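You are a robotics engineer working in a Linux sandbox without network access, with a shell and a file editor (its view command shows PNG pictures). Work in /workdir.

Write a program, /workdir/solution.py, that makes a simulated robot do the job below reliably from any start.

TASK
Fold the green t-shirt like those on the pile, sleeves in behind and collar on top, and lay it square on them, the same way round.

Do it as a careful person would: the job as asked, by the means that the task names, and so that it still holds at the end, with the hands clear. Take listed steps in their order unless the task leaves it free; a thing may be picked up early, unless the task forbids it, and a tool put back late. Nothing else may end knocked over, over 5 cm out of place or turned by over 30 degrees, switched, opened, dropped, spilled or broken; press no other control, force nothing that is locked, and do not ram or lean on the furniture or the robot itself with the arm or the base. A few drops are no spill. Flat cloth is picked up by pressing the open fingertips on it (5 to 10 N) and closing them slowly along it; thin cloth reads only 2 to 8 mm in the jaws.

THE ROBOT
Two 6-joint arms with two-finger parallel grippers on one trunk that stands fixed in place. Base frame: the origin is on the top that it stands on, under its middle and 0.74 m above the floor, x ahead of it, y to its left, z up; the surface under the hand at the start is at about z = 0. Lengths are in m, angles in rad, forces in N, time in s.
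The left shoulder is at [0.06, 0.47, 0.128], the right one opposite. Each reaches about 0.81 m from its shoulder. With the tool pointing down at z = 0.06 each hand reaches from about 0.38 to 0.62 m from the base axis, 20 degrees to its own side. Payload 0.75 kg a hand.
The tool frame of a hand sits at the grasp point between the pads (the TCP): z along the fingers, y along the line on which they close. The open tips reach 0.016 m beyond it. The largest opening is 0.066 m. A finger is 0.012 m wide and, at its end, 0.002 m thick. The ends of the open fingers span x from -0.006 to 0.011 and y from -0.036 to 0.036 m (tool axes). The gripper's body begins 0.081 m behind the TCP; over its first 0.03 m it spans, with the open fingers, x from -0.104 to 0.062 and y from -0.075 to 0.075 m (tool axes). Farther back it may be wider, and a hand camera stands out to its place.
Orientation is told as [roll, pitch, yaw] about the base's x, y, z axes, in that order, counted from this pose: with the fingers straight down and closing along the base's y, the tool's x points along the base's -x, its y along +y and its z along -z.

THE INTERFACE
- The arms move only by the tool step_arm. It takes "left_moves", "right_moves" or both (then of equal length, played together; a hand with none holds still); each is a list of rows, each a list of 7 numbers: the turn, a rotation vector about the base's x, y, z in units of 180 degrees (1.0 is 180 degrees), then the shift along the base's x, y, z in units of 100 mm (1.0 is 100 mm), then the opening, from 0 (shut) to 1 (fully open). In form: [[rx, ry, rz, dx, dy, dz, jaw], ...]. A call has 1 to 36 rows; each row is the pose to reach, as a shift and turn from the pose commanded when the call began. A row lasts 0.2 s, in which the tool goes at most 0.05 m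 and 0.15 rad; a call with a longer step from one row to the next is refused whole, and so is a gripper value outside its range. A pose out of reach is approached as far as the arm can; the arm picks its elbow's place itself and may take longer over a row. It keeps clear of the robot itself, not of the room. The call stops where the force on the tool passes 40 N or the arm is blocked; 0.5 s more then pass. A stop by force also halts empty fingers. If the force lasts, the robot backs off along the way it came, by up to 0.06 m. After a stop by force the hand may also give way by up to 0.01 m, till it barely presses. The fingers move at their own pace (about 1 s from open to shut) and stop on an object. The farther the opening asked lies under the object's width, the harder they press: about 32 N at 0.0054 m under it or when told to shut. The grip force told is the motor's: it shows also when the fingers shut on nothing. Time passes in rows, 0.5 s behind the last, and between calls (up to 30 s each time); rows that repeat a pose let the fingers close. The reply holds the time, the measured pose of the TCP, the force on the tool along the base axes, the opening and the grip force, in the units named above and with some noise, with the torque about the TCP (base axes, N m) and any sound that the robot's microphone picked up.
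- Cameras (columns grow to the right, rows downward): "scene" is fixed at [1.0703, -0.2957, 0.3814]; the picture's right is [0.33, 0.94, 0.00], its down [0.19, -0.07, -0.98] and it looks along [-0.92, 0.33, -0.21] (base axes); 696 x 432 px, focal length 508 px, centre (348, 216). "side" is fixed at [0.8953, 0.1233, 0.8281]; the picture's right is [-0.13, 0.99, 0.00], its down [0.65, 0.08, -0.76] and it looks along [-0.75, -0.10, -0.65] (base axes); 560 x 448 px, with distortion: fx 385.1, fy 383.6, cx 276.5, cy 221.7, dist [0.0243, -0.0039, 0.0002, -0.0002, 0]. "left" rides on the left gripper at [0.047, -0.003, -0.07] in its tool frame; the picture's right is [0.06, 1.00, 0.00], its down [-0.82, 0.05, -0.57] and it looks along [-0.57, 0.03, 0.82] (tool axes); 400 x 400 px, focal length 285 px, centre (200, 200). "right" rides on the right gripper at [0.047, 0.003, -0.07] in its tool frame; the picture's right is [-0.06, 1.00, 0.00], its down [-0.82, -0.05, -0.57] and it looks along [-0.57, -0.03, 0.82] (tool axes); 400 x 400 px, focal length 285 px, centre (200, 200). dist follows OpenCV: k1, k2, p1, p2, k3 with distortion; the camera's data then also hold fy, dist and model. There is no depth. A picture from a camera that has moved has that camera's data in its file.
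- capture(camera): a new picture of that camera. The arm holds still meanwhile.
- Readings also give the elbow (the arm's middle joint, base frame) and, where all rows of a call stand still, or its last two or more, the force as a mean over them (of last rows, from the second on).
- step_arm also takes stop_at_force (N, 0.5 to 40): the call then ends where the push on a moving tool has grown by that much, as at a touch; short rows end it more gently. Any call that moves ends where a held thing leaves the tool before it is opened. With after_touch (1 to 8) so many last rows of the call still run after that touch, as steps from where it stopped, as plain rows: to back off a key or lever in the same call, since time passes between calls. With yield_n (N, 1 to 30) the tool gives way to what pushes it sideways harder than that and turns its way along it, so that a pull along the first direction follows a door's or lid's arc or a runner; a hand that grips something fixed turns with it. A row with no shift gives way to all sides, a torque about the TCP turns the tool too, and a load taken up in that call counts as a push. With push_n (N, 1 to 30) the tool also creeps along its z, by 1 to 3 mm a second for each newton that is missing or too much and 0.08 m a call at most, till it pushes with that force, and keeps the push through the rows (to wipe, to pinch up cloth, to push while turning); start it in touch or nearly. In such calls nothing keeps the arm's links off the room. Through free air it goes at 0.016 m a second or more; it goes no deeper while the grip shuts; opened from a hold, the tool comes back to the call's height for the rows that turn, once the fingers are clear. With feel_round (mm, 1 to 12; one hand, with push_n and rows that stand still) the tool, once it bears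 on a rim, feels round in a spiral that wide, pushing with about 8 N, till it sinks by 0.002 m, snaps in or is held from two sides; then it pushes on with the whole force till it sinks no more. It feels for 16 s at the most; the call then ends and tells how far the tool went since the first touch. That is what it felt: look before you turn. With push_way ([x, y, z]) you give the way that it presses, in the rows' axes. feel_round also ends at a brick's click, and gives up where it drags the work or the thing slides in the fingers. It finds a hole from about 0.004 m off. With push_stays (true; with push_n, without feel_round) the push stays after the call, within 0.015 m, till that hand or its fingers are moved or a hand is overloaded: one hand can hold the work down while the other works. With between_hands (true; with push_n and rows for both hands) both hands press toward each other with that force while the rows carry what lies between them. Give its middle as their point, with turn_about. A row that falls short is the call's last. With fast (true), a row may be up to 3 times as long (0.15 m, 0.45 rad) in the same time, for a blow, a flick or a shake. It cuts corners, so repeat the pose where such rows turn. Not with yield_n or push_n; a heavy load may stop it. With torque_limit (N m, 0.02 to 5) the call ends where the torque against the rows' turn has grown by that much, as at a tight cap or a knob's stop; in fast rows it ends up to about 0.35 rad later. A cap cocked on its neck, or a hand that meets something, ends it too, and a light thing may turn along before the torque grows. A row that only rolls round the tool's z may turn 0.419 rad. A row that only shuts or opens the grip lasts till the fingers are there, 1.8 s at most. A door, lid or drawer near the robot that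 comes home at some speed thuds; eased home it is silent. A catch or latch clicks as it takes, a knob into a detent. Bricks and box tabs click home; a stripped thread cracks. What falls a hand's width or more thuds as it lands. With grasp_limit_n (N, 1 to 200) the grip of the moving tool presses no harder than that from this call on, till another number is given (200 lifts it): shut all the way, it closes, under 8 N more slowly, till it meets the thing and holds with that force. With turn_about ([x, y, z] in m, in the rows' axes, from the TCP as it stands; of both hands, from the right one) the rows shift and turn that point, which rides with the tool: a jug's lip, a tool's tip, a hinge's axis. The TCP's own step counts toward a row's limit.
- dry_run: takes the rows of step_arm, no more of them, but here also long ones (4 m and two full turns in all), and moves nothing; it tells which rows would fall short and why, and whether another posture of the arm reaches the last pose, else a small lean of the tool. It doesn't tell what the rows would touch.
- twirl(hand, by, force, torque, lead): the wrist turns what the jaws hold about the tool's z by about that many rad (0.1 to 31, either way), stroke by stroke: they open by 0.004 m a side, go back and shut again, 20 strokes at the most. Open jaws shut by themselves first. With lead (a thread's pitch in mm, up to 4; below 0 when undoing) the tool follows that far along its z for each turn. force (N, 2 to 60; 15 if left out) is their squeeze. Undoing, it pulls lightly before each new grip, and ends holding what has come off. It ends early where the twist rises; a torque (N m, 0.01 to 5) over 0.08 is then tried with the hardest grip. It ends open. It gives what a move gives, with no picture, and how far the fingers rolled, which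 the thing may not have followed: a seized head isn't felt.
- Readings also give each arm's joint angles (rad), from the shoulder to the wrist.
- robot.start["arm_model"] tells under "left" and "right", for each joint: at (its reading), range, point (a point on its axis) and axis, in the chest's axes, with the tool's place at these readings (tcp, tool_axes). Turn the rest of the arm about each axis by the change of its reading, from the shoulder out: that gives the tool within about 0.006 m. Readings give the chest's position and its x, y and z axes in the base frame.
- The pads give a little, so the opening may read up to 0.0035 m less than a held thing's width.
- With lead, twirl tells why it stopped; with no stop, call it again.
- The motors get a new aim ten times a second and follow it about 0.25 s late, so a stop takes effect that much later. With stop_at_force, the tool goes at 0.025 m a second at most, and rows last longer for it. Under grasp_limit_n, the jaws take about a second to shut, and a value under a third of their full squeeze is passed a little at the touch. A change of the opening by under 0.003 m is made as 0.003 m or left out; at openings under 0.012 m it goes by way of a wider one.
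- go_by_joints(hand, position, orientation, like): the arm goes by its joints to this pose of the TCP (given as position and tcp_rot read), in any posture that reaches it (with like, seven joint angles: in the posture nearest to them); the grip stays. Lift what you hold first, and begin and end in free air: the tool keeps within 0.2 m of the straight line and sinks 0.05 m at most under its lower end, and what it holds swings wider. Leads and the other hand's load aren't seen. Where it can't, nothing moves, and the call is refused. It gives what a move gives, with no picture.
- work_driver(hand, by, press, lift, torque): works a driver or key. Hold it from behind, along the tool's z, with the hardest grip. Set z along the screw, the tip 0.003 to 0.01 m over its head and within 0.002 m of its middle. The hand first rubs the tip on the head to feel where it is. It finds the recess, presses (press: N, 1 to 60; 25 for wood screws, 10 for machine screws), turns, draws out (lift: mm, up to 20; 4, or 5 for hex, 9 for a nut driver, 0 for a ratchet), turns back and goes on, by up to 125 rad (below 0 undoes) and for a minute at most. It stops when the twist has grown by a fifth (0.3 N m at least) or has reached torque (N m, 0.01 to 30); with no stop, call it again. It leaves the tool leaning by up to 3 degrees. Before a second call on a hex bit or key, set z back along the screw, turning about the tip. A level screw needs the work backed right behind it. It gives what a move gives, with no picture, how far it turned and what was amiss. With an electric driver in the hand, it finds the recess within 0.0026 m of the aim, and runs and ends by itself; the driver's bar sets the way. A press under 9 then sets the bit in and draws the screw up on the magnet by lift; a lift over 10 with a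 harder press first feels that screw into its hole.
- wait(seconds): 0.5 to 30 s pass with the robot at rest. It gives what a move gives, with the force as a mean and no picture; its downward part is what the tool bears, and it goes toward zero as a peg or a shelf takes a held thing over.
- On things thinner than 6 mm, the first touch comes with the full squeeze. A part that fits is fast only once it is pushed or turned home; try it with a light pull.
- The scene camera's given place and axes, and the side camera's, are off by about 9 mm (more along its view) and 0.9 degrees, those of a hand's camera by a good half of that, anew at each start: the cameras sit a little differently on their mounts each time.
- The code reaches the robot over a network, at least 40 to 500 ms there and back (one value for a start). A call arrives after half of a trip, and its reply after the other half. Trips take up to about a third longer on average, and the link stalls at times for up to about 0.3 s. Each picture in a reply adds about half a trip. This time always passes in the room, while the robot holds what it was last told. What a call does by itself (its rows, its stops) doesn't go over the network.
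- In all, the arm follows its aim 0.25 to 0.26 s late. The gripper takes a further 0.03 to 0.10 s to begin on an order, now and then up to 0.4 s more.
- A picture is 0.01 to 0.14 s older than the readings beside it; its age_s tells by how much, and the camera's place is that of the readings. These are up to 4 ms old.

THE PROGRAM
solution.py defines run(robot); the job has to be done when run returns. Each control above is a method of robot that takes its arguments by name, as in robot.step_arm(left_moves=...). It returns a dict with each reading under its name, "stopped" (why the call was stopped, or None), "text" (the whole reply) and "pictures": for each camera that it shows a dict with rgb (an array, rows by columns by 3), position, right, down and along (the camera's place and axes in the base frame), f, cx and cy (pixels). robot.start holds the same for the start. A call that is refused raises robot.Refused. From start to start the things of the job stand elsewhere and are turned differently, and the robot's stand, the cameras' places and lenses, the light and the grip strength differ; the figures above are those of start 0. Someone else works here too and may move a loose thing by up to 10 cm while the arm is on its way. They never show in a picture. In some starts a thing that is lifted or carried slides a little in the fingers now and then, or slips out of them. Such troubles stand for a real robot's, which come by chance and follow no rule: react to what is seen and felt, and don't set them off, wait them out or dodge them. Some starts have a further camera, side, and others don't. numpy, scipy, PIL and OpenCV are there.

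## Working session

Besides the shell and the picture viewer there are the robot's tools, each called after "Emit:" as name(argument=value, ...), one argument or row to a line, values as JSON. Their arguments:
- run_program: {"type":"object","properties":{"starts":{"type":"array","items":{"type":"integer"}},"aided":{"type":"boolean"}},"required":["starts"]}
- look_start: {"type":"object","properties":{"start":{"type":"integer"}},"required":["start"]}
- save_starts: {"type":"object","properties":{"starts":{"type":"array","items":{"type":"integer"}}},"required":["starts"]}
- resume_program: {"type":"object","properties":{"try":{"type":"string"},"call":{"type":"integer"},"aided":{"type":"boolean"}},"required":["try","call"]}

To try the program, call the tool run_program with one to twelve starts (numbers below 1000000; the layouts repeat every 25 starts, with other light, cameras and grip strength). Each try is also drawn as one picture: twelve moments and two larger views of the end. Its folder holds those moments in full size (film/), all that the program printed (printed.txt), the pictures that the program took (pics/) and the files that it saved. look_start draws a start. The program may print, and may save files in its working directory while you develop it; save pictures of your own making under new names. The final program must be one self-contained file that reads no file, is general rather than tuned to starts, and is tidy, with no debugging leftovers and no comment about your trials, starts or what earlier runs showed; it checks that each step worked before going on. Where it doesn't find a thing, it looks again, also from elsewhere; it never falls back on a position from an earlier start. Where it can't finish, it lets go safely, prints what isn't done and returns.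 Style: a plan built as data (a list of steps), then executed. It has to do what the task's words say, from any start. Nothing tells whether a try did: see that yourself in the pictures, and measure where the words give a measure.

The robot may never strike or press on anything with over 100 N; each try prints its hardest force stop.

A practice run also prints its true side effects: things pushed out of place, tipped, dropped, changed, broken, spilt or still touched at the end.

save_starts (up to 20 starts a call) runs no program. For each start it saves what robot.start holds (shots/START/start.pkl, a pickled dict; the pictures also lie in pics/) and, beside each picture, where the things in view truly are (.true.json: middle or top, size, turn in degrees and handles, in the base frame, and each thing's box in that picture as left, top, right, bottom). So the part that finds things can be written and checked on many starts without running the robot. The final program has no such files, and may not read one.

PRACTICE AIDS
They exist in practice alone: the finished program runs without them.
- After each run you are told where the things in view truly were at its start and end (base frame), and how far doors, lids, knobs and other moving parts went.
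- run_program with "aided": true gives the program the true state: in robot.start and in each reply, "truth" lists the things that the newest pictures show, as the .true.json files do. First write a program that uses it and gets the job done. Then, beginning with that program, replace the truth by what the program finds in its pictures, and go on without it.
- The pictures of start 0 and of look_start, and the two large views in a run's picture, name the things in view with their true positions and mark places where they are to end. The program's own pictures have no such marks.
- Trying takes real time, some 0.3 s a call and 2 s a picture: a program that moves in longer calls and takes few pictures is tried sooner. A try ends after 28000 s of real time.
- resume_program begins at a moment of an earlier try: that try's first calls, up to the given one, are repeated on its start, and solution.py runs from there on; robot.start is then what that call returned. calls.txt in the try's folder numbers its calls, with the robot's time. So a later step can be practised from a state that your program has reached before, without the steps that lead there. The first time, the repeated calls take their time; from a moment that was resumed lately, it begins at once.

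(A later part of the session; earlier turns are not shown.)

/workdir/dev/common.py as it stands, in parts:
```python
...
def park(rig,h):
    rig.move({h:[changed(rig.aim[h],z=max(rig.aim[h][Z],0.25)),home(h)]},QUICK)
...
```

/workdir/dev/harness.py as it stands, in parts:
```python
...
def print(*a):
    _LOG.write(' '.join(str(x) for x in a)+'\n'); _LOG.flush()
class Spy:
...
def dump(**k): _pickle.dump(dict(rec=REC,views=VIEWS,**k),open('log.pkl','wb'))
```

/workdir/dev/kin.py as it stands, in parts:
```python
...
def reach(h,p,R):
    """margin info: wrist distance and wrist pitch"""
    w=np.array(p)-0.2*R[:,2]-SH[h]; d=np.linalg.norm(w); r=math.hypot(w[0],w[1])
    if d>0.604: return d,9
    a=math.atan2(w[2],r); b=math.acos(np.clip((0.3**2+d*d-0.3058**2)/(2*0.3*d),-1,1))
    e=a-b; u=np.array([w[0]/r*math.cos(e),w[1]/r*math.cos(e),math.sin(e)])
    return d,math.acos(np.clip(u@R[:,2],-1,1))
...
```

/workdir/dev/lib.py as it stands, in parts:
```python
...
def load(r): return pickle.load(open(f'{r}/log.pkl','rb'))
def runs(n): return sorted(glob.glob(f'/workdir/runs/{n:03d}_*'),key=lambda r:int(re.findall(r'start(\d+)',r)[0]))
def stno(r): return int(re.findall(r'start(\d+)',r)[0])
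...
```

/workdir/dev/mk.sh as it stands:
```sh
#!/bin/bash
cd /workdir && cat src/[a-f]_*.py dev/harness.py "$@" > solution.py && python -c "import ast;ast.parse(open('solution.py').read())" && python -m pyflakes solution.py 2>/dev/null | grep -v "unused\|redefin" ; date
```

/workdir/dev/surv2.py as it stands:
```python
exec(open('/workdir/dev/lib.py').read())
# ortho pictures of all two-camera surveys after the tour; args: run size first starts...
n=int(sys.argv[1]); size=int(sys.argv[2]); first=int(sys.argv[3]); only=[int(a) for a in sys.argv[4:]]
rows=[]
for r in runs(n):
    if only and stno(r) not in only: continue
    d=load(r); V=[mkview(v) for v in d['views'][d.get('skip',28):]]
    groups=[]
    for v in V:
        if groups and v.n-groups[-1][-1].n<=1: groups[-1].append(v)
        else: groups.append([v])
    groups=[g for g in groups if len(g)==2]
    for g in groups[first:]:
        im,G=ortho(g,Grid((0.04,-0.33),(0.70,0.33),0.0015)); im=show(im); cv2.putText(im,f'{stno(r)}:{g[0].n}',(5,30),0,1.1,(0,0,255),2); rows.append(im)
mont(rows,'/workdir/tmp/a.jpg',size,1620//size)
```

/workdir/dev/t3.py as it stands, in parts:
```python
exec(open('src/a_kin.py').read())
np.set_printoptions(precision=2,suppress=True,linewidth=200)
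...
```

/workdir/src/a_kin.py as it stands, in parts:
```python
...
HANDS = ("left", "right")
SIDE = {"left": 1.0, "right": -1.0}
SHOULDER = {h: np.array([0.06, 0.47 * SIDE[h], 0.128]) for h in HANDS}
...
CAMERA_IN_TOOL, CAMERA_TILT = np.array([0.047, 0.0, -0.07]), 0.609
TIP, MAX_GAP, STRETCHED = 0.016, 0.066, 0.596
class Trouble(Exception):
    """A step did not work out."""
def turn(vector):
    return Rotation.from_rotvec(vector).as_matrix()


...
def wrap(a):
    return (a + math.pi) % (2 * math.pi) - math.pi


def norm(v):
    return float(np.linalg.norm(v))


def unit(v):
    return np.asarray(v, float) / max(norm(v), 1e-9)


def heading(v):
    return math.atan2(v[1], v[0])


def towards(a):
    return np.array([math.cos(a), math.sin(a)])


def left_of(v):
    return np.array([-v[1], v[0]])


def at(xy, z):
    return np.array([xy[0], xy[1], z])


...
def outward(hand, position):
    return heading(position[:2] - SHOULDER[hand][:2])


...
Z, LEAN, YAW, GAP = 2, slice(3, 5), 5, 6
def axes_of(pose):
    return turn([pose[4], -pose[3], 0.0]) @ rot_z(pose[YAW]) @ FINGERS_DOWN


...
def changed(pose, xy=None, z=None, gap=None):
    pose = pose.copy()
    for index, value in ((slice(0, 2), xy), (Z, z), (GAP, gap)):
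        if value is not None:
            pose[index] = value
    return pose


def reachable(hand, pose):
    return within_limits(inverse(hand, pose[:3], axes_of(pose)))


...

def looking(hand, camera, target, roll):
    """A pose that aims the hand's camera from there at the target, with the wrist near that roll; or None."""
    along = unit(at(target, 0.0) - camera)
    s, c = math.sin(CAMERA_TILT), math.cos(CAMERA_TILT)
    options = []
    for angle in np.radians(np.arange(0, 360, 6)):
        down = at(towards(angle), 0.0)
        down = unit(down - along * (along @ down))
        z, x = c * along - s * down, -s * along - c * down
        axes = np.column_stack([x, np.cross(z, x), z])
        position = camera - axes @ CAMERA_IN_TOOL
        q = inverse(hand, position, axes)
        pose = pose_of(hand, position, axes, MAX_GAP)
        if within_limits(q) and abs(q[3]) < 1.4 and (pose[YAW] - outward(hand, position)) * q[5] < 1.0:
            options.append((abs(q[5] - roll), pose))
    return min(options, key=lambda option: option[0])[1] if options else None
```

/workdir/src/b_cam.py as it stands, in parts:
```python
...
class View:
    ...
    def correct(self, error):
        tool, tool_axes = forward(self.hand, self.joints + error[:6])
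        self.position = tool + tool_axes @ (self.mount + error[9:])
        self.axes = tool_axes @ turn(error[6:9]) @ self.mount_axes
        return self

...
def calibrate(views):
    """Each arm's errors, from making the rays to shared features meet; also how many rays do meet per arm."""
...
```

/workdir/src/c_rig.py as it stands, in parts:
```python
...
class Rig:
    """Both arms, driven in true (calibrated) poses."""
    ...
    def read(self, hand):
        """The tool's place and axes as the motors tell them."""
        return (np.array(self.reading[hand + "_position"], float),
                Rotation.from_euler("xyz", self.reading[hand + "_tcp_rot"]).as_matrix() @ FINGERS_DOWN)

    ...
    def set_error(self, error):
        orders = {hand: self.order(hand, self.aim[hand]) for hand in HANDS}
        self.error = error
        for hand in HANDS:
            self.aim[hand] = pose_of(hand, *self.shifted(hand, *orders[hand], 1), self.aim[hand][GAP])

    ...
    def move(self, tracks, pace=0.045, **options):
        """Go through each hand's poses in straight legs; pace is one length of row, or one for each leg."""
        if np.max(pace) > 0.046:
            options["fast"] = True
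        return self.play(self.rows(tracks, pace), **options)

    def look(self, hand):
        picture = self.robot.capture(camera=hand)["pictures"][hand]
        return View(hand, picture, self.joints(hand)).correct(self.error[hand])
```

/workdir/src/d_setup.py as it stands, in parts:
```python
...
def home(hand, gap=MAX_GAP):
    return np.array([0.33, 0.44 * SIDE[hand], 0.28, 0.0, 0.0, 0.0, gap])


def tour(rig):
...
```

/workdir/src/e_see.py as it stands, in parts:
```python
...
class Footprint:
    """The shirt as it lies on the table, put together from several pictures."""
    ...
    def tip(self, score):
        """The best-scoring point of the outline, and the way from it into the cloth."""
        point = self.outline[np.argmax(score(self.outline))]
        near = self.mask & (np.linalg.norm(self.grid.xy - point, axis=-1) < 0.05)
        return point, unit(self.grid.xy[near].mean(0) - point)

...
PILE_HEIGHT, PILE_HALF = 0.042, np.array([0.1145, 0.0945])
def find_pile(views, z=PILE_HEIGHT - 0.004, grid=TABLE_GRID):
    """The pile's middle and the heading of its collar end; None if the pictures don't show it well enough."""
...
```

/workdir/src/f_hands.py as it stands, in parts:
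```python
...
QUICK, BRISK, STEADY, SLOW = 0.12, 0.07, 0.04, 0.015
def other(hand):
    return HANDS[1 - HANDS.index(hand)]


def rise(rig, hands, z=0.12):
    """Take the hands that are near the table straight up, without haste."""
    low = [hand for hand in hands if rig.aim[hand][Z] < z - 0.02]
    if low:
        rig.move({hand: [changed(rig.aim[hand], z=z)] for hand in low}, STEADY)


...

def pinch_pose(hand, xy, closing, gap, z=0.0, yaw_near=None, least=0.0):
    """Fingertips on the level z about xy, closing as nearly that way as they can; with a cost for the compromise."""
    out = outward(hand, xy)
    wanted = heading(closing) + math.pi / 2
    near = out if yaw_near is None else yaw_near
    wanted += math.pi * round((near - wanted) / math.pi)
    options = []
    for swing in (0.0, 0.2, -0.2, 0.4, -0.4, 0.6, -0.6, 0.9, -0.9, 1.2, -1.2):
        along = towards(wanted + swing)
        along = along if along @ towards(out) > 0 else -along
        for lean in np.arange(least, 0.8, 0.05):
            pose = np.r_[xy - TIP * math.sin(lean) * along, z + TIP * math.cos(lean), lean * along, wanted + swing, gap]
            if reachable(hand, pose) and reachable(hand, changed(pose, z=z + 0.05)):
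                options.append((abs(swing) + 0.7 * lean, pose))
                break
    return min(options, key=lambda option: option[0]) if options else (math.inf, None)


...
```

View /workdir/tmp/a.jpg

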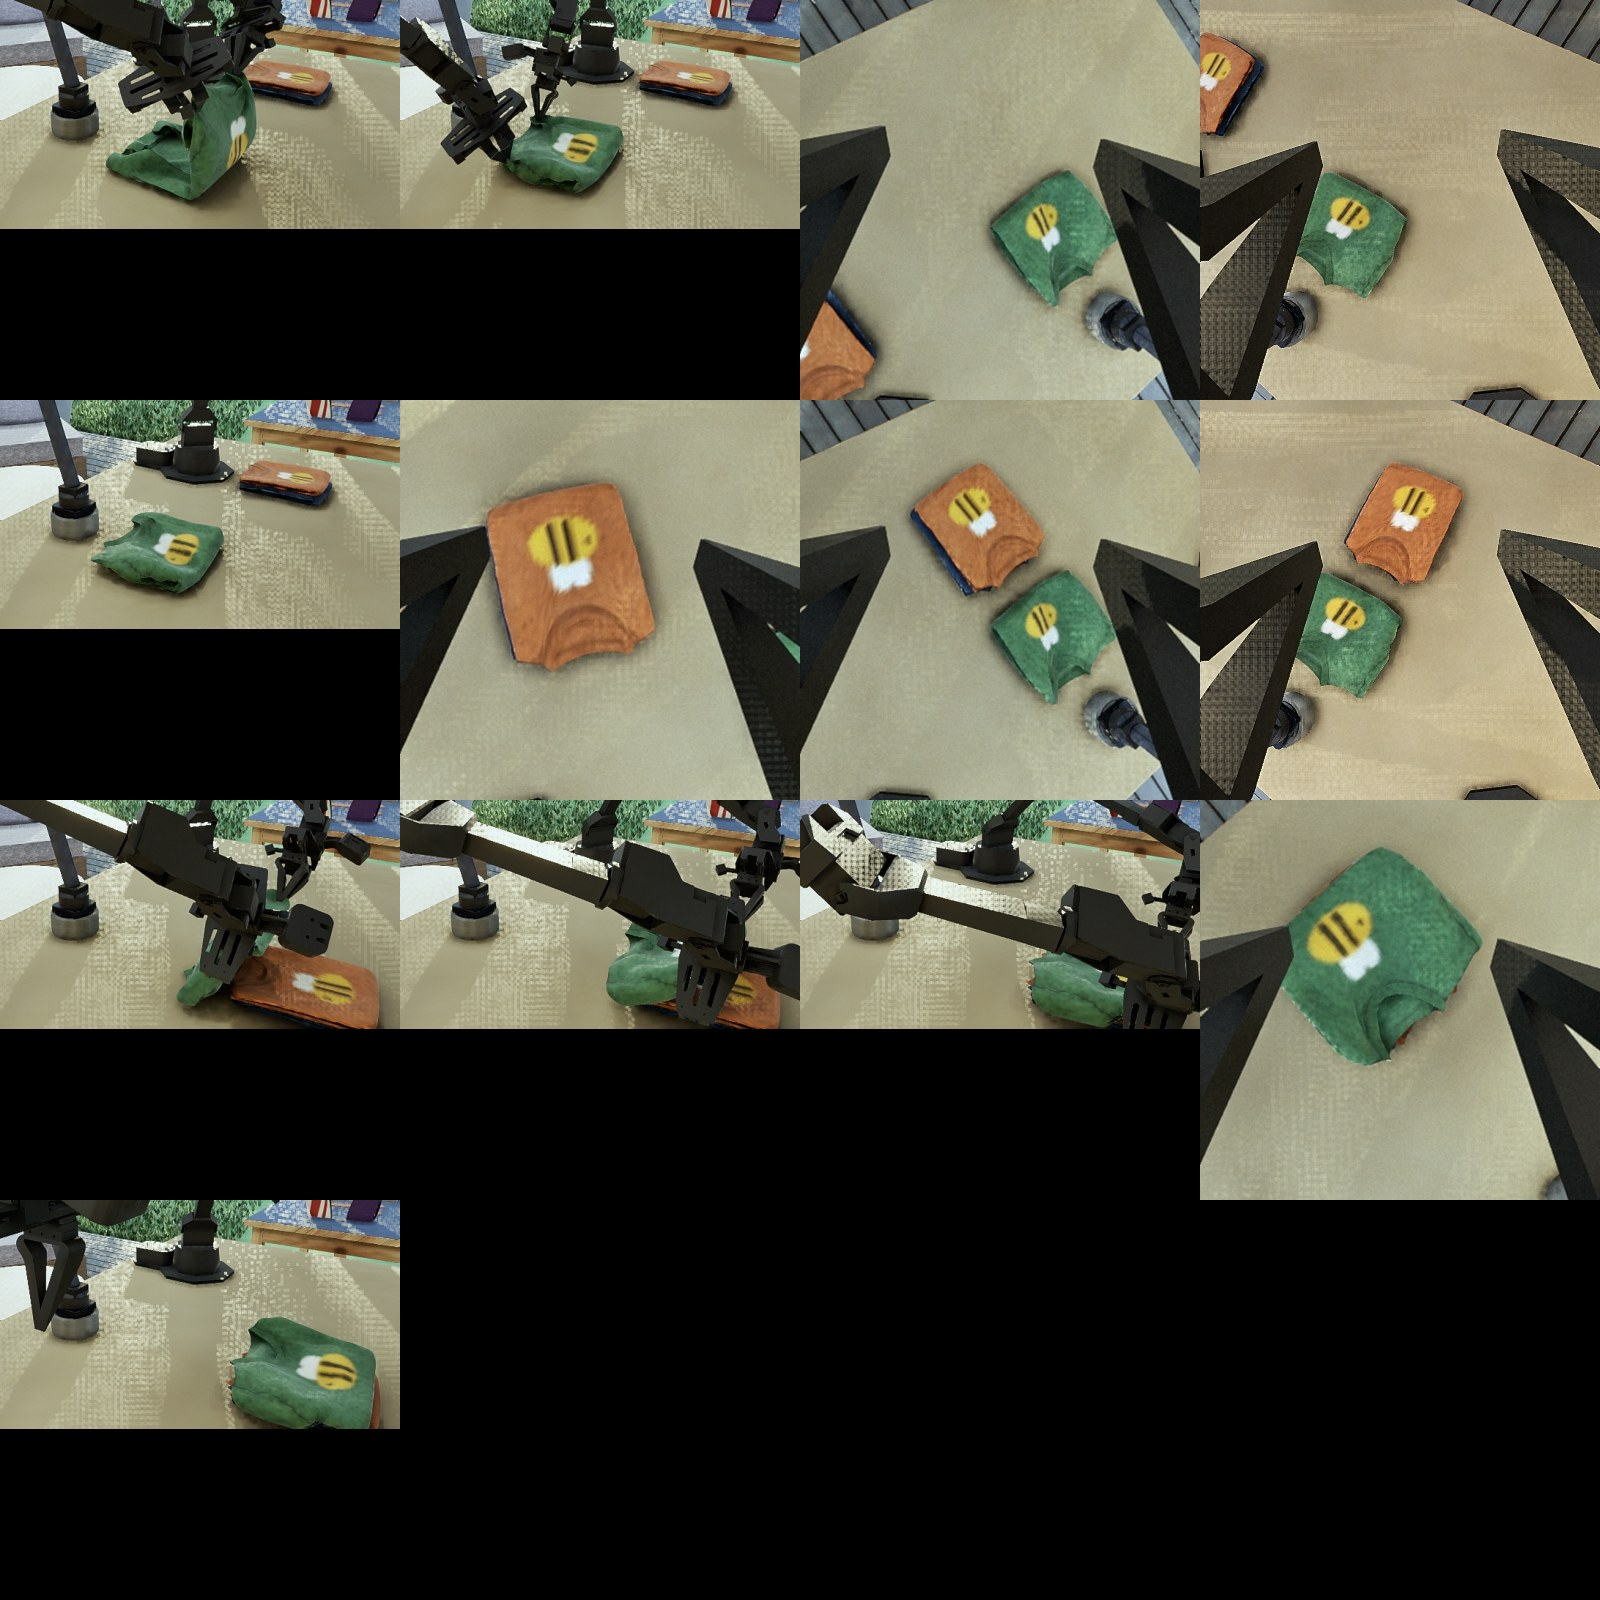

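```bash
cd /workdir; grep -A3 "#\(19\|20\|24\|29\|30\) " runs/015_start1/log.txt | grep -v TEXT | cut -c1-420; cat > dev/t10.py <<'EOF'
exec(open('/workdir/dev/lib.py').read())
for r in runs(8):
    d=load(r); out={h:[] for h in HANDS}
    for e in d['rec']:
        if e['args'].get('push_n') and 'where' in e:
            for h in e['aim']:
                w=e['where'][h]; tip=w[:3]+TIP*axes_of(w)[:,2]
                if e[h+'_finger_gap']<0.0045: out[h].append(round(tip[2]*1000))
    print(stno(r),out)
EOF
python dev/t10.py; cat shots/0/*.true.json | head -60; ls shots/0 shots/0/pics
```

```text
  #19 [101s t=261.8] step_arm rows=2 {} stop=None | l [0.3096, 0.6128, 0.0316] F[-0.2, 0.6, 1.8] gap 0.0655
       off(mm) l [-1. -1.  5.] aim [ 0.307  0.613  0.027  0.    -0.35   1.571  0.066]
  #20 [105s t=264.7] step_arm rows=12 {} stop=stopped in row 11 (left hand): the force on the tool passed its limit at 40 N (the readings are from after the stop); the commanded pose is now the measured one | l [0.3108, 0.4475, 0.0295] F[-1.2, -0.9, -1.0] gap 0.0655
      ENDED stopped in row 11 (left hand): the force on the tool passed its limit at 40 N (the readings are from after the stop); the commanded pose is now the measured one None
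       off(mm) l [ 0. 59.  2.] aim [ 0.307  0.389  0.027  0.    -0.35   1.571  0.066]
--
  #24 [111s t=272.4] step_arm rows=8 {} stop=None | l [0.3189, 0.2815, 0.0247] F[-1.9, 1.4, 0.9] gap 0.0655
       off(mm) l [-6.  3. -3.] aim [0.325 0.283 0.027 0.35  0.    0.    0.066]
  #25 [113s t=274.1] step_arm rows=5 {} stop=None | l [0.284, 0.2818, 0.1523] F[0.2, 0.1, -2.7] gap 0.0655
--
  #29 [118s t=282.8] step_arm rows=2 {} stop=None | l [0.4472, 0.4314, 0.0308] F[0.5, -0.6, 2.0] gap 0.0655
       off(mm) l [-0. -1.  3.] aim [ 0.444  0.433  0.027  0.    -0.35  -1.571  0.066]
  #30 [123s t=286.9] step_arm rows=17 {} stop=None | l [0.4576, 0.1212, 0.0312] F[-3.7, 7.2, 9.7] gap 0.0657
       off(mm) l [12. 13.  2.] aim [ 0.444  0.112  0.027 -0.    -0.35  -1.571  0.066]
  #31 [124s t=288.6] step_arm rows=5 {} stop=None | l [0.4445, 0.1476, 0.1417] F[1.8, -0.1, -1.5] gap 0.0655
0 {'left': [8, 7, 5, 7, 6], 'right': [8, 5, 9, 8]}
1 {'left': [7, 2, 2, 1], 'right': [5, 5, 5]}
2 {'left': [2, 6, 1, 2, 1, 6], 'right': [1, -1, -2, 4]}
4 {'left': [5, 5, 2, 9], 'right': [3, 3, 6, 8]}
5 {'left': [2], 'right': [0, 3, 3]}
6 {'left': [3, 5, 4, 10, 5, 4], 'right': [9, 8, 5, 5, 9, 5]}
7 {'left': [2, 2, 2, 5], 'right': [3, 2, 2, 4]}
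9 {'left': [2, 1, 2, 4, 1, 0], 'right': [6, 1, 1, 3, 0, 1, 1]}
11 {'left': [7, 3, 3, 2, 2, 9], 'right': [5, 5, 5, 9, 10]}
13 {'left': [5, 3, 4, 3, 3], 'right': [8, 5, 5, 6, 5, 6]}
15 {'left': [2, 0, 3, 2, 3], 'right': [3, 3, 5, 8]}
22 {'left': [4, 6, 5, 3, 2, 2, 5], 'right': [3, 3, 3, 4, 4, 4]}
shots/0:
pics
start.pkl

shots/0/pics:
000_left.json
000_left.png
000_left.true.json
000_right.json
000_right.png
000_right.true.json
000_scene.json
000_scene.png
000_scene.true.json
000_side.json
000_side.png
000_side.true.jsoncat: 'shots/0/*.true.json': No such file or directory
```

View /workdir/runs/015_start1/film.png

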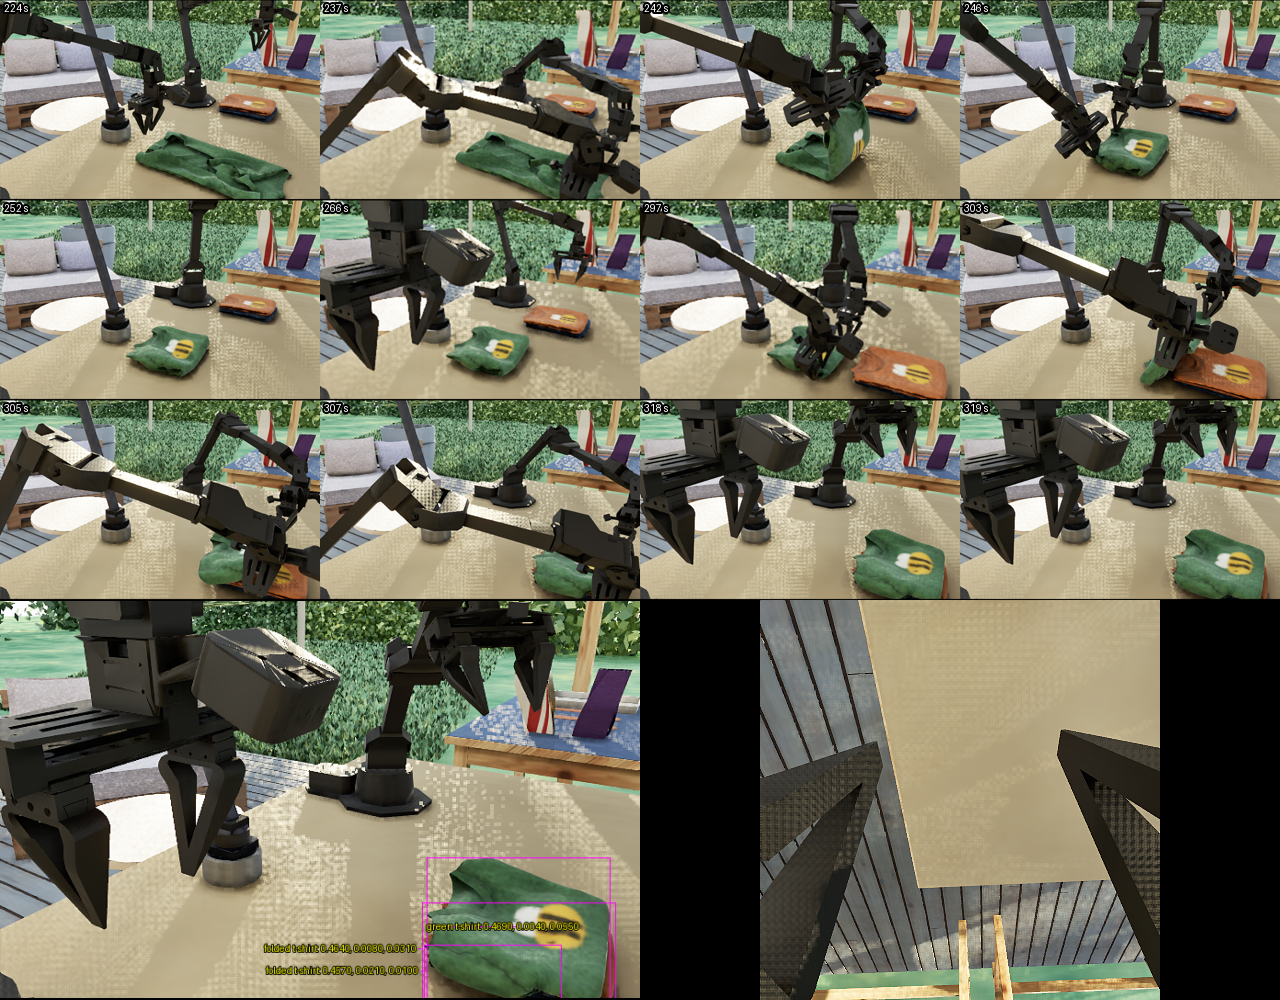

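```bash
cd /workdir; python - <<'EOF'
import json,glob
for s in range(25):
    T={}
    for f in glob.glob(f'shots/{s}/pics/*.true.json'):
        j=json.load(open(f)); j=j if isinstance(j,list) else j.get('things',j)
        for t in j:
            T[(t['name'],t['centre'][2]>0.02 if 'fold' in t['name'] else 0)]=t
    g=[t for (n,_),t in T.items() if 'green' in n]; p=[t for (n,k),t in T.items() if 'fold' in n and k]
    print(s,g[0]['centre'] if g else None,p[0]['centre'] if p else None, p[0].get('turn_deg',p[0].get('yaw_deg')) if p else None)
print(p)
EOF
```

```text
0 [0.274, -0.116, 0.029] [0.307, 0.483, 0.031] None
1 [0.286, -0.086, 0.029] None None
2 [0.357, 0.249, 0.029] [0.293, -0.383, 0.031] None
3 [0.324, -0.153, 0.029] [0.307, 0.483, 0.031] None
4 [0.434, -0.159, 0.029] None None
5 [0.42, -0.117, 0.029] [0.407, 0.483, 0.031] None
6 [0.179, -0.01, 0.029] None None
7 [0.401, 0.183, 0.029] [0.343, -0.433, 0.031] None
8 [0.418, -0.06, 0.029] None None
9 [0.13, -0.055, 0.029] [0.559, 0.407, 0.031] None
10 [0.345, -0.145, 0.029] [0.307, 0.483, 0.031] None
11 [0.411, -0.096, 0.029] None None
12 [0.37, -0.149, 0.029] None None
13 [0.167, 0.055, 0.029] None None
14 [0.278, 0.267, 0.029] [0.293, -0.383, 0.031] None
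15 [0.184, 0.008, 0.029] [0.549, -0.417, 0.031] None
16 [0.349, 0.226, 0.029] [0.293, -0.383, 0.031] None
17 [0.407, -0.14, 0.029] None None
18 [0.39, 0.235, 0.029] [0.343, -0.433, 0.031] None
19 [0.35, 0.258, 0.029] [0.293, -0.383, 0.031] None
20 [0.413, 0.197, 0.029] [0.343, -0.433, 0.031] None
21 [0.321, -0.133, 0.029] None None
22 [0.14, 0.085, 0.029] [0.549, -0.417, 0.031] None
23 [0.398, 0.179, 0.029] [0.343, -0.433, 0.031] None
24 [0.145, -0.052, 0.029] None None
[]
```

```bash
cd /workdir; for r in runs/008_start*; do echo $r $(grep -c ROUND $r/log.txt); grep "ROUND\|HEMLAY" $r/log.txt | sed -E 's/([0-9]\.[0-9]{3})[0-9]+/\1/g' | tr '\n' ';' | sed 's/ROUND//g; s/area/A/g; s/misfit/m/g; s/last//g'; echo; done; python dev/surv2.py 8 200 1 0 1 2 4 5 6
```

```text
runs/008_start0 6
 0 A 0.029 m 0.383 len 0.194 bee 0.001  None; 1 A 0.067 m 0.138 len 0.303 bee 0.0  spread; 2 A 0.103 m 0.067 len 0.321 bee 0.0  spread;HEMLAY away False; 3 A 0.113 m 0.056 len 0.372 bee 0.0  hem;HEMLAY away False; 4 A 0.116 m 0.061 len 0.376 bee 0.0  hem;HEMLAY away False; 5 A 0.115 m 0.055 len 0.376 bee 0.0  hem;
runs/008_start1 3
 0 A 0.029 m 0.384 len 0.192 bee 0.001  None; 1 A 0.112 m 0.054 len 0.386 bee 0.000  spread;HEMLAY away False; 2 A 0.125 m 0.055 len 0.391 bee 0.0  hem;
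runs/008_start11 4
 0 A 0.031 m 0.342 len 0.196 bee 0.000  None; 1 A 0.102 m 0.214 len 0.356 bee 0.0  spread; 2 A 0.089 m 0.047 len 0.289 bee 0.0  spread;HEMLAY away False; 3 A 0.117 m 0.024 len 0.408 bee 0.0  hem;
runs/008_start13 6
 0 A 0.029 m 0.369 len 0.192 bee 0.000  None; 1 A 0.068 m 0.196 len 0.383 bee 0.0  spread; 2 A 0.080 m 0.129 len 0.385 bee 0.0  spread; 3 A 0.044 m 0.311 len 0.270 bee 0.0  spread; 4 A 0.072 m 0.107 len 0.290 bee 0.001  spread;HEMLAY away False; 5 A 0.123 m 0.078 len 0.398 bee 0.0  hem;
runs/008_start15 3
 0 A 0.030 m 0.357 len 0.191 bee 0.0  None; 1 A 0.129 m 0.048 len 0.403 bee 0.003  spread;HEMLAY away False; 2 A 0.117 m 0.048 len 0.394 bee 0.0  hem;
runs/008_start2 5
 0 A 0.032 m 0.340 len 0.197 bee 9.6e-05  None; 1 A 0.032 m 0.360 len 0.200 bee 9.2e-05  None; 2 A 0.092 m 0.168 len 0.326 bee 0.0  spread; 3 A 0.079 m 0.065 len 0.279 bee 0.0  spread;HEMLAY away False; 4 A 0.107 m 0.017 len 0.391 bee 0.0  hem;
runs/008_start22 9
 0 A 0.029 m 0.360 len 0.190 bee 0.000  None; 1 A 0.069 m 0.142 len 0.301 bee 0.0  spread; 2 A 0.053 m 0.191 len 0.260 bee 0.0  spread; 3 A 0.040 m 0.336 len 0.267 bee 0.000  spread; 4 A 0.064 m 0.101 len 0.251 bee 0.0  spread;HEMLAY away True; 5 A 0.015 m 0.682 len 0.144 bee 0.0  hem; 6 A 0.056 m 0.298 len 0.354 bee 0.0  spread; 7 A 0.086 m 0.082 len 0.267 bee 0.0  spread;HEMLAY away True; 8 A 0.123 m 0.072 len 0.403 bee 0.003  hem;HEMLAY away False;
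runs/008_start4 4
 0 A 0.032 m 0.327 len 0.192 bee 0.000  None; 1 A 0.098 m 0.230 len 0.362 bee 0.0  spread; 2 A 0.101 m 0.036 len 0.329 bee 6.4e-05  spread;HEMLAY away False; 3 A 0.117 m 0.044 len 0.394 bee 0.0  hem;
runs/008_start5 5
 0 A 0.031 m 0.334 len 0.195 bee 3.2e-05  None; 1 A 0.069 m 0.061 len 0.280 bee 0.0  spread;HEMLAY away True; 2 A 0.088 m 0.073 len 0.346 bee 0.000  hem;HEMLAY away True; 3 A 0.088 m 0.084 len 0.328 bee 0.000  hem;HEMLAY away False; 4 A 0.066 m 0.081 len 0.289 bee 0.0  hem;
runs/008_start6 9
 0 A 0.029 m 0.390 len 0.196 bee 0.000  None; 1 A 0.080 m 0.197 len 0.362 bee 0.002  spread; 2 A 0.081 m 0.044 len 0.282 bee 0.000  spread;HEMLAY away False; 3 A 0.122 m 0.045 len 0.393 bee 0.003  hem;HEMLAY away True; 4 A 0.053 m 0.211 len 0.304 bee 0.0  hem; 5 A 0.066 m 0.172 len 0.322 bee 0.0  spread; 6 A 0.093 m 0.135 len 0.408 bee 0.003  spread; 7 A 0.071 m 0.185 len 0.376 bee 0.002  spread; 8 A 0.091 m 0.087 len 0.359 bee 0.0  spread;HEMLAY away True;
runs/008_start7 3
 0 A 0.032 m 0.344 len 0.199 bee 0.000  None; 1 A 0.111 m 0.064 len 0.338 bee 0.0  spread;HEMLAY away False; 2 A 0.122 m 0.072 len 0.401 bee 0.0  hem;
runs/008_start9 9
 0 A 0.028 m 0.403 len 0.192 bee 0.001  None; 1 A 0.109 m 0.049 len 0.360 bee 0.0  spread;HEMLAY away False; 2 A 0.121 m 0.053 len 0.391 bee 0.003  hem;HEMLAY away True; 3 A 0.057 m 0.166 len 0.331 bee 0.0  hem; 4 A 0.085 m 0.203 len 0.251 bee 0.0  spread; 5 A 0.084 m 0.286 len 0.304 bee 0.0  spread; 6 A 0.060 m 0.167 len 0.201 bee 0.0  spread; 7 A 0.086 m 0.050 len 0.301 bee 0.0  spread;HEMLAY away True; 8 A 0.007 m 0.896 len 0.126 bee 4e-06  hem;
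```

View /workdir/tmp/a.jpg

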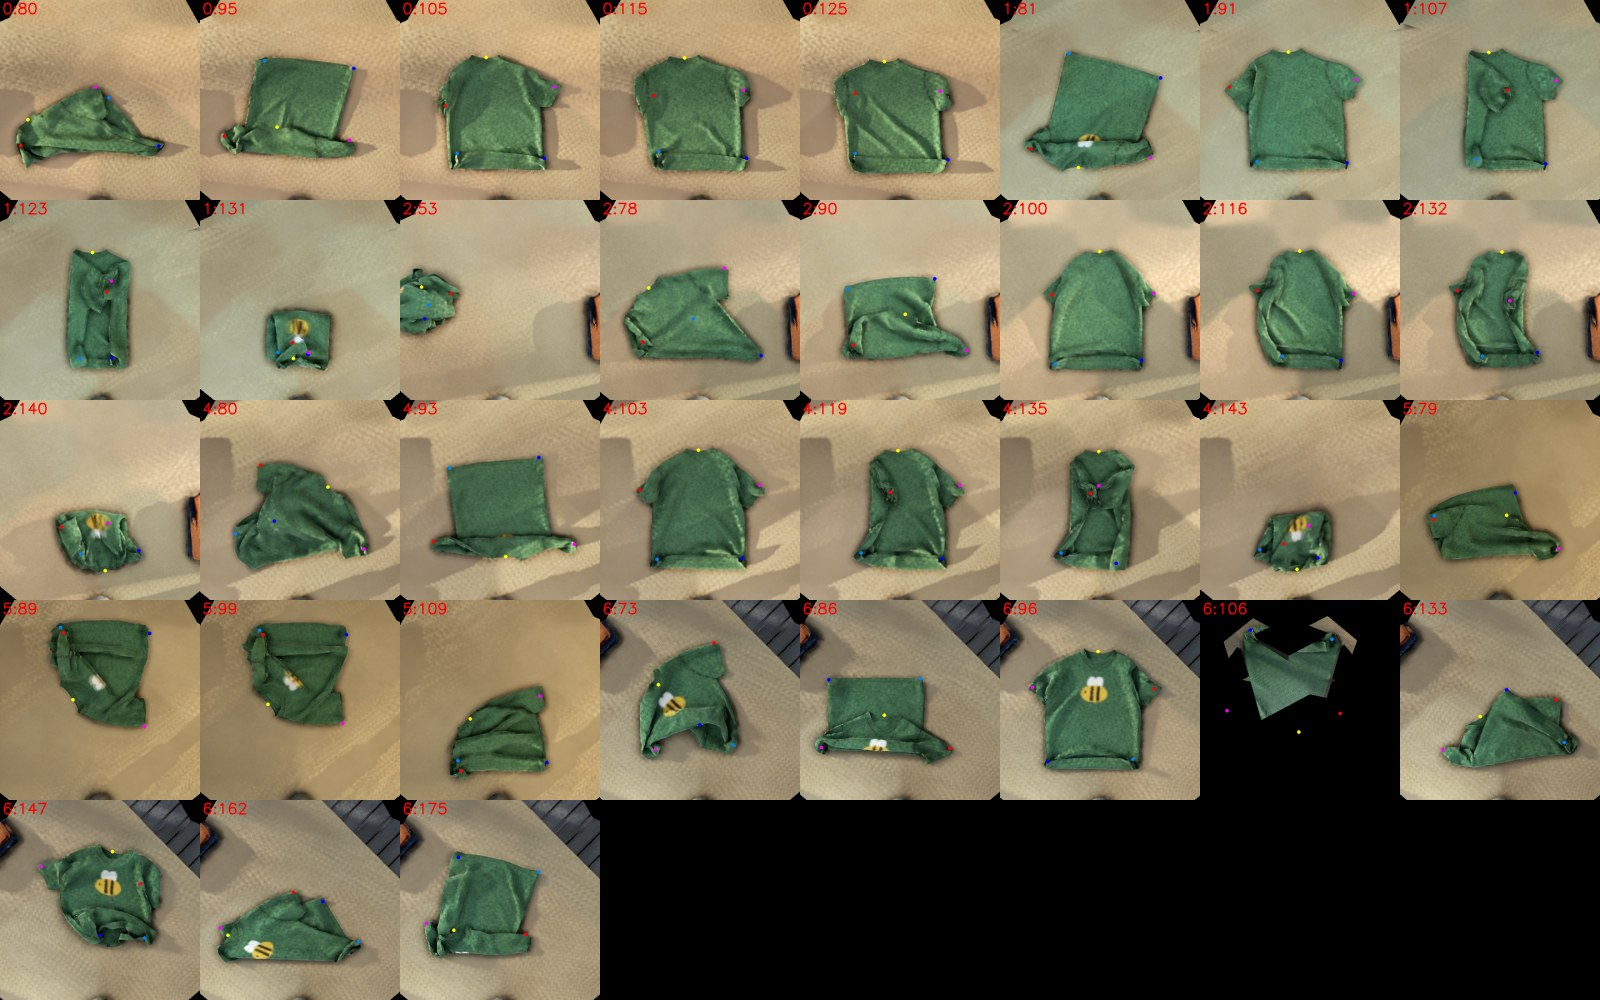

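```bash
cd /workdir; python - <<'EOF'
s=open('src/a_kin.py').read()
s=s.replace('''def looking(hand, camera, target, roll):
    """A pose that aims the hand's camera from there at the target, with the wrist near that roll; or None."""
    along = unit(at(target, 0.0) - camera)
    s, c = math.sin(CAMERA_TILT), math.cos(CAMERA_TILT)''','''def fingertips(tip, lean, yaw, gap=0.0):
    """The pose that has the middle between the fingertips at `tip`."""
    pose = np.r_[tip, lean, yaw, gap]
    pose[:3] -= TIP * axes_of(pose)[:, 2]
    return pose


def nearest_yaw(yaw, near):
    """The jaws look the same after half a turn."""
    return yaw + math.pi * round((near - yaw) / math.pi)


def looking(hand, camera, target, roll, tilt=CAMERA_TILT):
    """A pose that aims the hand's camera from there at the target, with the wrist near that roll; or None.
    A larger tilt puts the target lower in the picture, where the fingers are farther apart."""
    along = unit(at(target, 0.0) - camera)
    s, c = math.sin(tilt), math.cos(tilt)''')
open('src/a_kin.py','w').write(s)
s=open('src/f_hands.py').read()
s=s.replace('''def pinch_pose(''','''def park(rig, hand):
    if norm(rig.aim[hand][:3] - home(hand)[:3]) > 0.05:
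        rise(rig, [hand])
        rig.move({hand: [changed(rig.aim[hand], z=max(rig.aim[hand][Z], 0.25)), home(hand)]}, QUICK)


def overlook(rig, hand, xy, height=0.47):
    """A picture of this place from above, or from as nearly above it as the hand can get."""
    back = unit(SHOULDER[hand][:2] - xy)
    poses = (looking(hand, at(xy + pull * back, height), xy, 2.8 * SIDE[hand], 0.8) for pull in np.arange(0, 0.6, 0.04))
    pose = next((pose for pose in poses if pose is not None), None)
    if pose is not None:
        rise(rig, [hand], 0.17)
        rig.move({hand: [pose] * 2}, QUICK)
    return rig.look(hand)


def pinch_pose(''')
open('src/f_hands.py','w').write(s)
EOF
cat > src/g_pile.py <<'EOF'


# ---------------------------------------------------------- sliding the pile
# Only one arm reaches the pile where it stands, and it takes two to lay a folded shirt on it. So the pile is
# pushed between the arms and back again. Its place is a vector: x, y and the heading of its collar end.

PUSH_HEIGHT, PUSH_LEANS = 0.006, (0.15, 0.05, 0.3, 0.45, 0.6, 0.75, -0.05)
SLANT, SPIN_ARM, RUN_UP = 0.4, 0.115, 0.035
POLE = np.zeros(2)
FIXTURES = np.array([centre + radius * towards(a) for a in np.arange(0, 6.28, 0.2) for centre, radius in
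                     ((POLE, 0.06), (SHOULDER["left"][:2], 0.1), (SHOULDER["right"][:2], 0.1))])


def axes_2d(angle):
    """Rows: the way of this heading, and the way to its left."""
    return np.array([towards(angle), left_of(towards(angle))])


def push_for(start, goal):
    """How two fingertips slide the pile along the arc from start to goal: the face's inward heading and the spot
    on it, in the pile's axes, and what the push costs; None if the pile would not follow."""
    spin, dx, dy = wrap(goal[2] - start[2]), goal[0] - start[0], goal[1] - start[1]
    length, way = math.hypot(dx, dy), math.atan2(dy, dx) - start[2] - spin / 2
    face = round(way / (math.pi / 2)) % 4
    slant = wrap(way - face * math.pi / 2)
    depth, half = PILE_HALF[face % 2], PILE_HALF[1 - face % 2]
    offset = -(SPIN_ARM ** 2 * spin / max(length, 1e-6) + depth * math.sin(slant)) / math.cos(slant)
    if abs(slant) > SLANT or abs(spin) > length / 0.3 or abs(offset) > (0.012 if face == 2 else half - 0.055):
        return None
    inward = face * math.pi / 2
    return inward, np.array([-depth, offset]) @ axes_2d(inward), 0.3 + length * (1 + abs(slant)) + 0.3 * abs(spin)


def arc_places(start, goal, count):
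    spin = wrap(goal[2] - start[2])
    chords = [share * np.sinc(share * spin / (2 * math.pi)) / np.sinc(spin / (2 * math.pi))
              * (goal[:2] - start[:2]) @ axes_2d((share - 1) * spin / 2) for share in np.linspace(0, 1, count)]
    return [np.r_[start[:2] + chord, start[2] + share * spin] for chord, share in zip(chords, np.linspace(0, 1, count))]


def push_track(start, goal, obstacles):
    """The hand and the poses for that push, with a run-up; None if it is blocked or out of reach."""
    inward, spot, _ = push_for(start, goal)
    places = arc_places(start, goal, 3 + int(norm(goal[:2] - start[:2]) / 0.05))
    if any((np.abs((obstacles - p[:2]) @ axes_2d(p[2]).T) < PILE_HALF + 0.008).all(1).any() for p in places[1:]):
        return None
    ways = [towards(p[2] + inward) for p in places[:1] + places]
    tips = [p[:2] + spot @ axes_2d(p[2]) - 0.006 * way for p, way in zip(places[:1] + places, ways)]
    tips[0] = tips[0] - RUN_UP * ways[0]
    if np.linalg.norm(obstacles - tips[0], axis=1).min() < 0.05 or min(norm(tip - POLE) for tip in tips) < 0.16:
        return None
    for lean in PUSH_LEANS:
        for hand in sorted(HANDS, key=lambda h: norm(tips[0] - SHOULDER[h][:2])):
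            yaw = nearest_yaw(heading(ways[0]), outward(hand, (tips[0] + tips[-1]) / 2))
            if lean > 0.35 and towards(yaw) @ ways[0] < 0 or max(norm(t - SHOULDER[hand][:2]) for t in tips) > 0.73:
                continue
            poses = [fingertips(at(tip, PUSH_HEIGHT), lean * way, yaw + wrap(heading(way) - heading(ways[0])), MAX_GAP)
                     for tip, way in zip(tips, ways)]
            if all(reachable(hand, pose) for pose in [changed(poses[0], z=0.07)] + poses):
                return hand, poses, ways[-1]
    return None


def first_push(start, goal, slack, obstacles):
    """The first push of the cheapest route found, of up to three pushes, to within `slack` of the goal."""
    chance = np.random.default_rng(0)
    goal = np.r_[goal[:2], start[2] + wrap(goal[2] - start[2])]
    margin = np.array([0.07, 0.05, 0.05])
    low, high = np.minimum(start, goal) - margin, np.maximum(start, goal) + margin
    routes = []
    for stops, tries in ((0, 300), (1, 6000), (2, 25000)):
        for vias, miss in zip(chance.uniform(low, high, (tries, stops, 3)), chance.uniform(-0.7, 0.7, (tries, 3))):
            places = [start, *vias, goal + miss * slack]
            pushes = list(itertools.takewhile(bool, map(push_for, places, places[1:])))
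            if len(pushes) > stops:
                routes.append((sum(push[2] for push in pushes) + 0.3 * norm(miss), places))
    for _, places in sorted(routes, key=lambda route: route[0])[:1500]:
        if all(push_track(a, b, obstacles) for a, b in zip(places, places[1:])):
            return push_track(start, places[1], obstacles), places[1]
    raise Trouble("found no way to slide the pile")


def shove(rig, hand, poses, way):
    park(rig, other(hand))
    rise(rig, [hand], 0.17)
    rig.move({hand: [changed(poses[0], z=0.19), changed(poses[0], z=0.05)]}, (QUICK, STEADY))
    rig.move({hand: poses[:1]}, SLOW)
    rig.move({hand: poses[1:]}, 0.02, loaded=True)
    clear = changed(rig.aim[hand], xy=rig.aim[hand][:2] - RUN_UP * way)
    rig.move({hand: [clear, changed(clear, z=0.17)]}, STEADY)
EOF
sed -i 's#src/\[a-f\]_#src/[a-y]_#' dev/mk.sh
cat > dev/t11.py <<'EOF'
exec(open('/workdir/dev/lib.py').read())
import time
def ring(x0,x1,y0,y1): return np.array([(x,y) for x in np.linspace(x0,x1,12) for y in np.linspace(y0,y1,12)])
F2=np.vstack([FIXTURES,ring(0.135,0.36,-0.1,0.1)]); F1=np.vstack([FIXTURES,ring(0.365,0.59,-0.1,0.1)])
for name,home_,goal,obs in (('A1',(0.307,0.483,3.16),(0.5,0,3.14),F2),('A2',(0.407,0.483,3.16),(0.5,0,3.14),F2),('C',(0.559,0.407,2.37),(0.5,0,3.14),F2),('B1',(0.293,-0.383,0.02),(0.225,0,0),F1),('B2',(0.343,-0.433,0.02),(0.225,0,0),F1),('D',(0.549,-0.417,0.8),(0.225,0,0),F1)):
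  for a,b,slack,o in ((home_,goal,np.array([0.012,0.012,0.07]),obs),(goal,home_,np.array([0.015,0.015,0.12]),FIXTURES)):
    p=np.array(a); b=np.array(b); print(name,a,'->',b)
    for k in range(5):
        if (np.abs(np.r_[p[:2]-b[:2],wrap(p[2]-b[2])])<slack).all(): break
        t0=time.time()
        try: (hand,poses,way),q=first_push(p,b,slack,o)
        except Trouble as e: print('   FAIL',time.time()-t0); break
        pf=push_for(p,q); print('   ',hand,q,'face',round(pf[0],2),pf[1],'lean',round(poses[0][LEAN]@towards(p[2]+pf[0]),2),round(time.time()-t0,1)); p=q
EOF
python dev/t11.py
```

```text
A1 (0.307, 0.483, 3.16) -> [0.5  0.   3.14]
    left [0.33  0.268 3.201] face 1.57 [ 0.009 -0.095] lean 0.15 1.0
    left [0.478 0.277 3.223] face 3.14 [0.115 0.   ] lean 0.15 0.4
    left [0.498 0.001 3.146] face 1.57 [-0.001 -0.095] lean 0.15 0.6
A1 (0.5, 0, 3.14) -> [0.307 0.483 3.16 ]
    right [0.419 0.196 3.133] face 4.71 [-0.039  0.095] lean 0.75 0.9
    left [0.308 0.485 3.179] face 4.71 [-0.037  0.095] lean 0.05 0.5
A2 (0.407, 0.483, 3.16) -> [0.5  0.   3.14]
    left [0.474 0.278 3.172] face 1.57 [ 0.029 -0.095] lean 0.15 0.7
    left [0.498 0.001 3.146] face 1.57 [ 0.005 -0.095] lean 0.15 0.6
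A2 (0.5, 0, 3.14) -> [0.407 0.483 3.16 ]
    right [0.432 0.168 3.137] face 4.71 [-0.039  0.095] lean 0.6 0.9
    left [0.404 0.481 3.167] face 4.71 [-0.009  0.095] lean -0.05 0.6
C (0.559, 0.407, 2.37) -> [0.5  0.   3.14]
    left [0.501 0.135 3.103] face 1.57 [ 0.054 -0.095] lean 0.05 0.4
    left [0.498 0.001 3.143] face 1.57 [ 0.003 -0.095] lean 0.15 0.5
C (0.5, 0, 3.14) -> [0.559 0.407 2.37 ]
    right [0.508 0.2   2.938] face 4.71 [0.007 0.095] lean 0.75 0.7
    left [0.56  0.405 2.391] face 4.71 [0.013 0.095] lean 0.05 0.4
B1 (0.293, -0.383, 0.02) -> [0.225 0.    0.   ]
    right [ 0.229 -0.151 -0.008] face 1.57 [ 0.024 -0.095] lean 0.15 0.7
    right [ 0.223 -0.001  0.004] face 1.57 [ 0.005 -0.095] lean 0.15 0.5
B1 (0.225, 0, 0) -> [ 0.293 -0.383  0.02 ]
    left [ 0.245 -0.089  0.004] face 4.71 [-0.022  0.095] lean 0.15 1.1
    right [ 0.29  -0.381  0.025] face 4.71 [-0.014  0.095] lean 0.15 0.6
B2 (0.343, -0.433, 0.02) -> [0.225 0.    0.   ]
    right [ 0.23  -0.168  0.024] face 1.57 [ 0.038 -0.095] lean 0.15 0.7
    right [0.226 0.002 0.011] face 1.57 [-0.    -0.095] lean 0.15 0.5
B2 (0.225, 0, 0) -> [ 0.343 -0.433  0.02 ]
    left [ 0.23  -0.168  0.024] face 4.71 [-0.003  0.095] lean 0.15 1.2
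    right [ 0.34  -0.431  0.025] face 4.71 [-0.037  0.095] lean 0.15 0.5
D (0.549, -0.417, 0.8) -> [0.225 0.    0.   ]
    right [ 0.517 -0.373  0.812] face 1.57 [-0.014 -0.095] lean -0.05 1.1
    right [ 0.31  -0.25   0.771] face 1.57 [ 0.021 -0.095] lean 0.05 0.5
    right [ 0.223 -0.001  0.004] face 1.57 [-0.043 -0.095] lean 0.15 0.3
D (0.225, 0, 0) -> [ 0.549 -0.417  0.8  ]
    left [ 0.289 -0.161  0.506] face 4.71 [-0.051  0.095] lean 0.15 1.1
    right [ 0.546 -0.415  0.805] face 4.71 [-0.024  0.095] lean 0.15 0.4
```

```bash
cd /workdir; cat > dev/e7.py <<'EOF'
import os,re
ST=int(re.findall(r'start(\d+)',os.getcwd())[0]) if '_start' in os.getcwd() else 0
def slabs(spy):
    t=[t for t in spy.truth or [] if 'folded' in t['name']]
    print('   SLABS',[(x['centre'],[v for k,v in x.items() if 'turn' in k or 'yaw' in k]) for x in t])
def run(robot):
    global PUSH_HEIGHT,PUSH_LEANS
    spy=Spy(robot); rig=Rig(spy); err=None
    v=ST//25%3
    PUSH_HEIGHT=(0.006,0.009,0.006)[v]
    if v==2: PUSH_LEANS=(0.3,0.15,0.05,0.45,0.6,0.75,-0.05)
    try:
        views=tour(rig)
        err,n=calibrate(views); rig.set_error(err)
        for w in views: w.correct(err[w.hand])
        homep=find_pile(views); f=Footprint(views,0.02); s=np.sign(homep[1]); print('variant',v,'home',homep)
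        obs=np.vstack([FIXTURES,f.outline[::8]])
        goal=np.array([0.5,0,math.pi]) if math.cos(homep[2])<0 else np.array([0.225,0,0.0])
        while (np.abs((obs-goal[:2])@axes_2d(goal[2]).T)<PILE_HALF+0.04).all(1).any(): goal[1]+=0.01*s
        p=homep; hand='left' if s>0 else 'right'
        for g,slack in ((goal,np.array([0.012,0.012,0.07])),(homep,np.array([0.015,0.015,0.12])))*2:
            for k in range(6):
                if (np.abs(np.r_[p[:2]-g[:2],wrap(p[2]-g[2])])<slack).all(): break
                (hand,poses,way),q=first_push(p,g,slack,obs); pf=push_for(p,q)
                shove(rig,hand,poses,way)
                p2=find_pile([overlook(rig,hand,q[:2])])
                print('PUSH',hand,'face',round(pf[0],2),pf[1],'lean',round(poses[0][LEAN]@towards(p[2]+pf[0]),2),p,'->',q,'miss',None if p2 is None else np.r_[p2[:2]-q[:2],wrap(p2[2]-q[2])]); slabs(spy)
                p=q if p2 is None else p2
            print('ARRIVED',k)
    finally: dump(error=err)
EOF
dev/mk.sh dev/e7.py
```

```text
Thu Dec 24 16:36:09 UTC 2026
```

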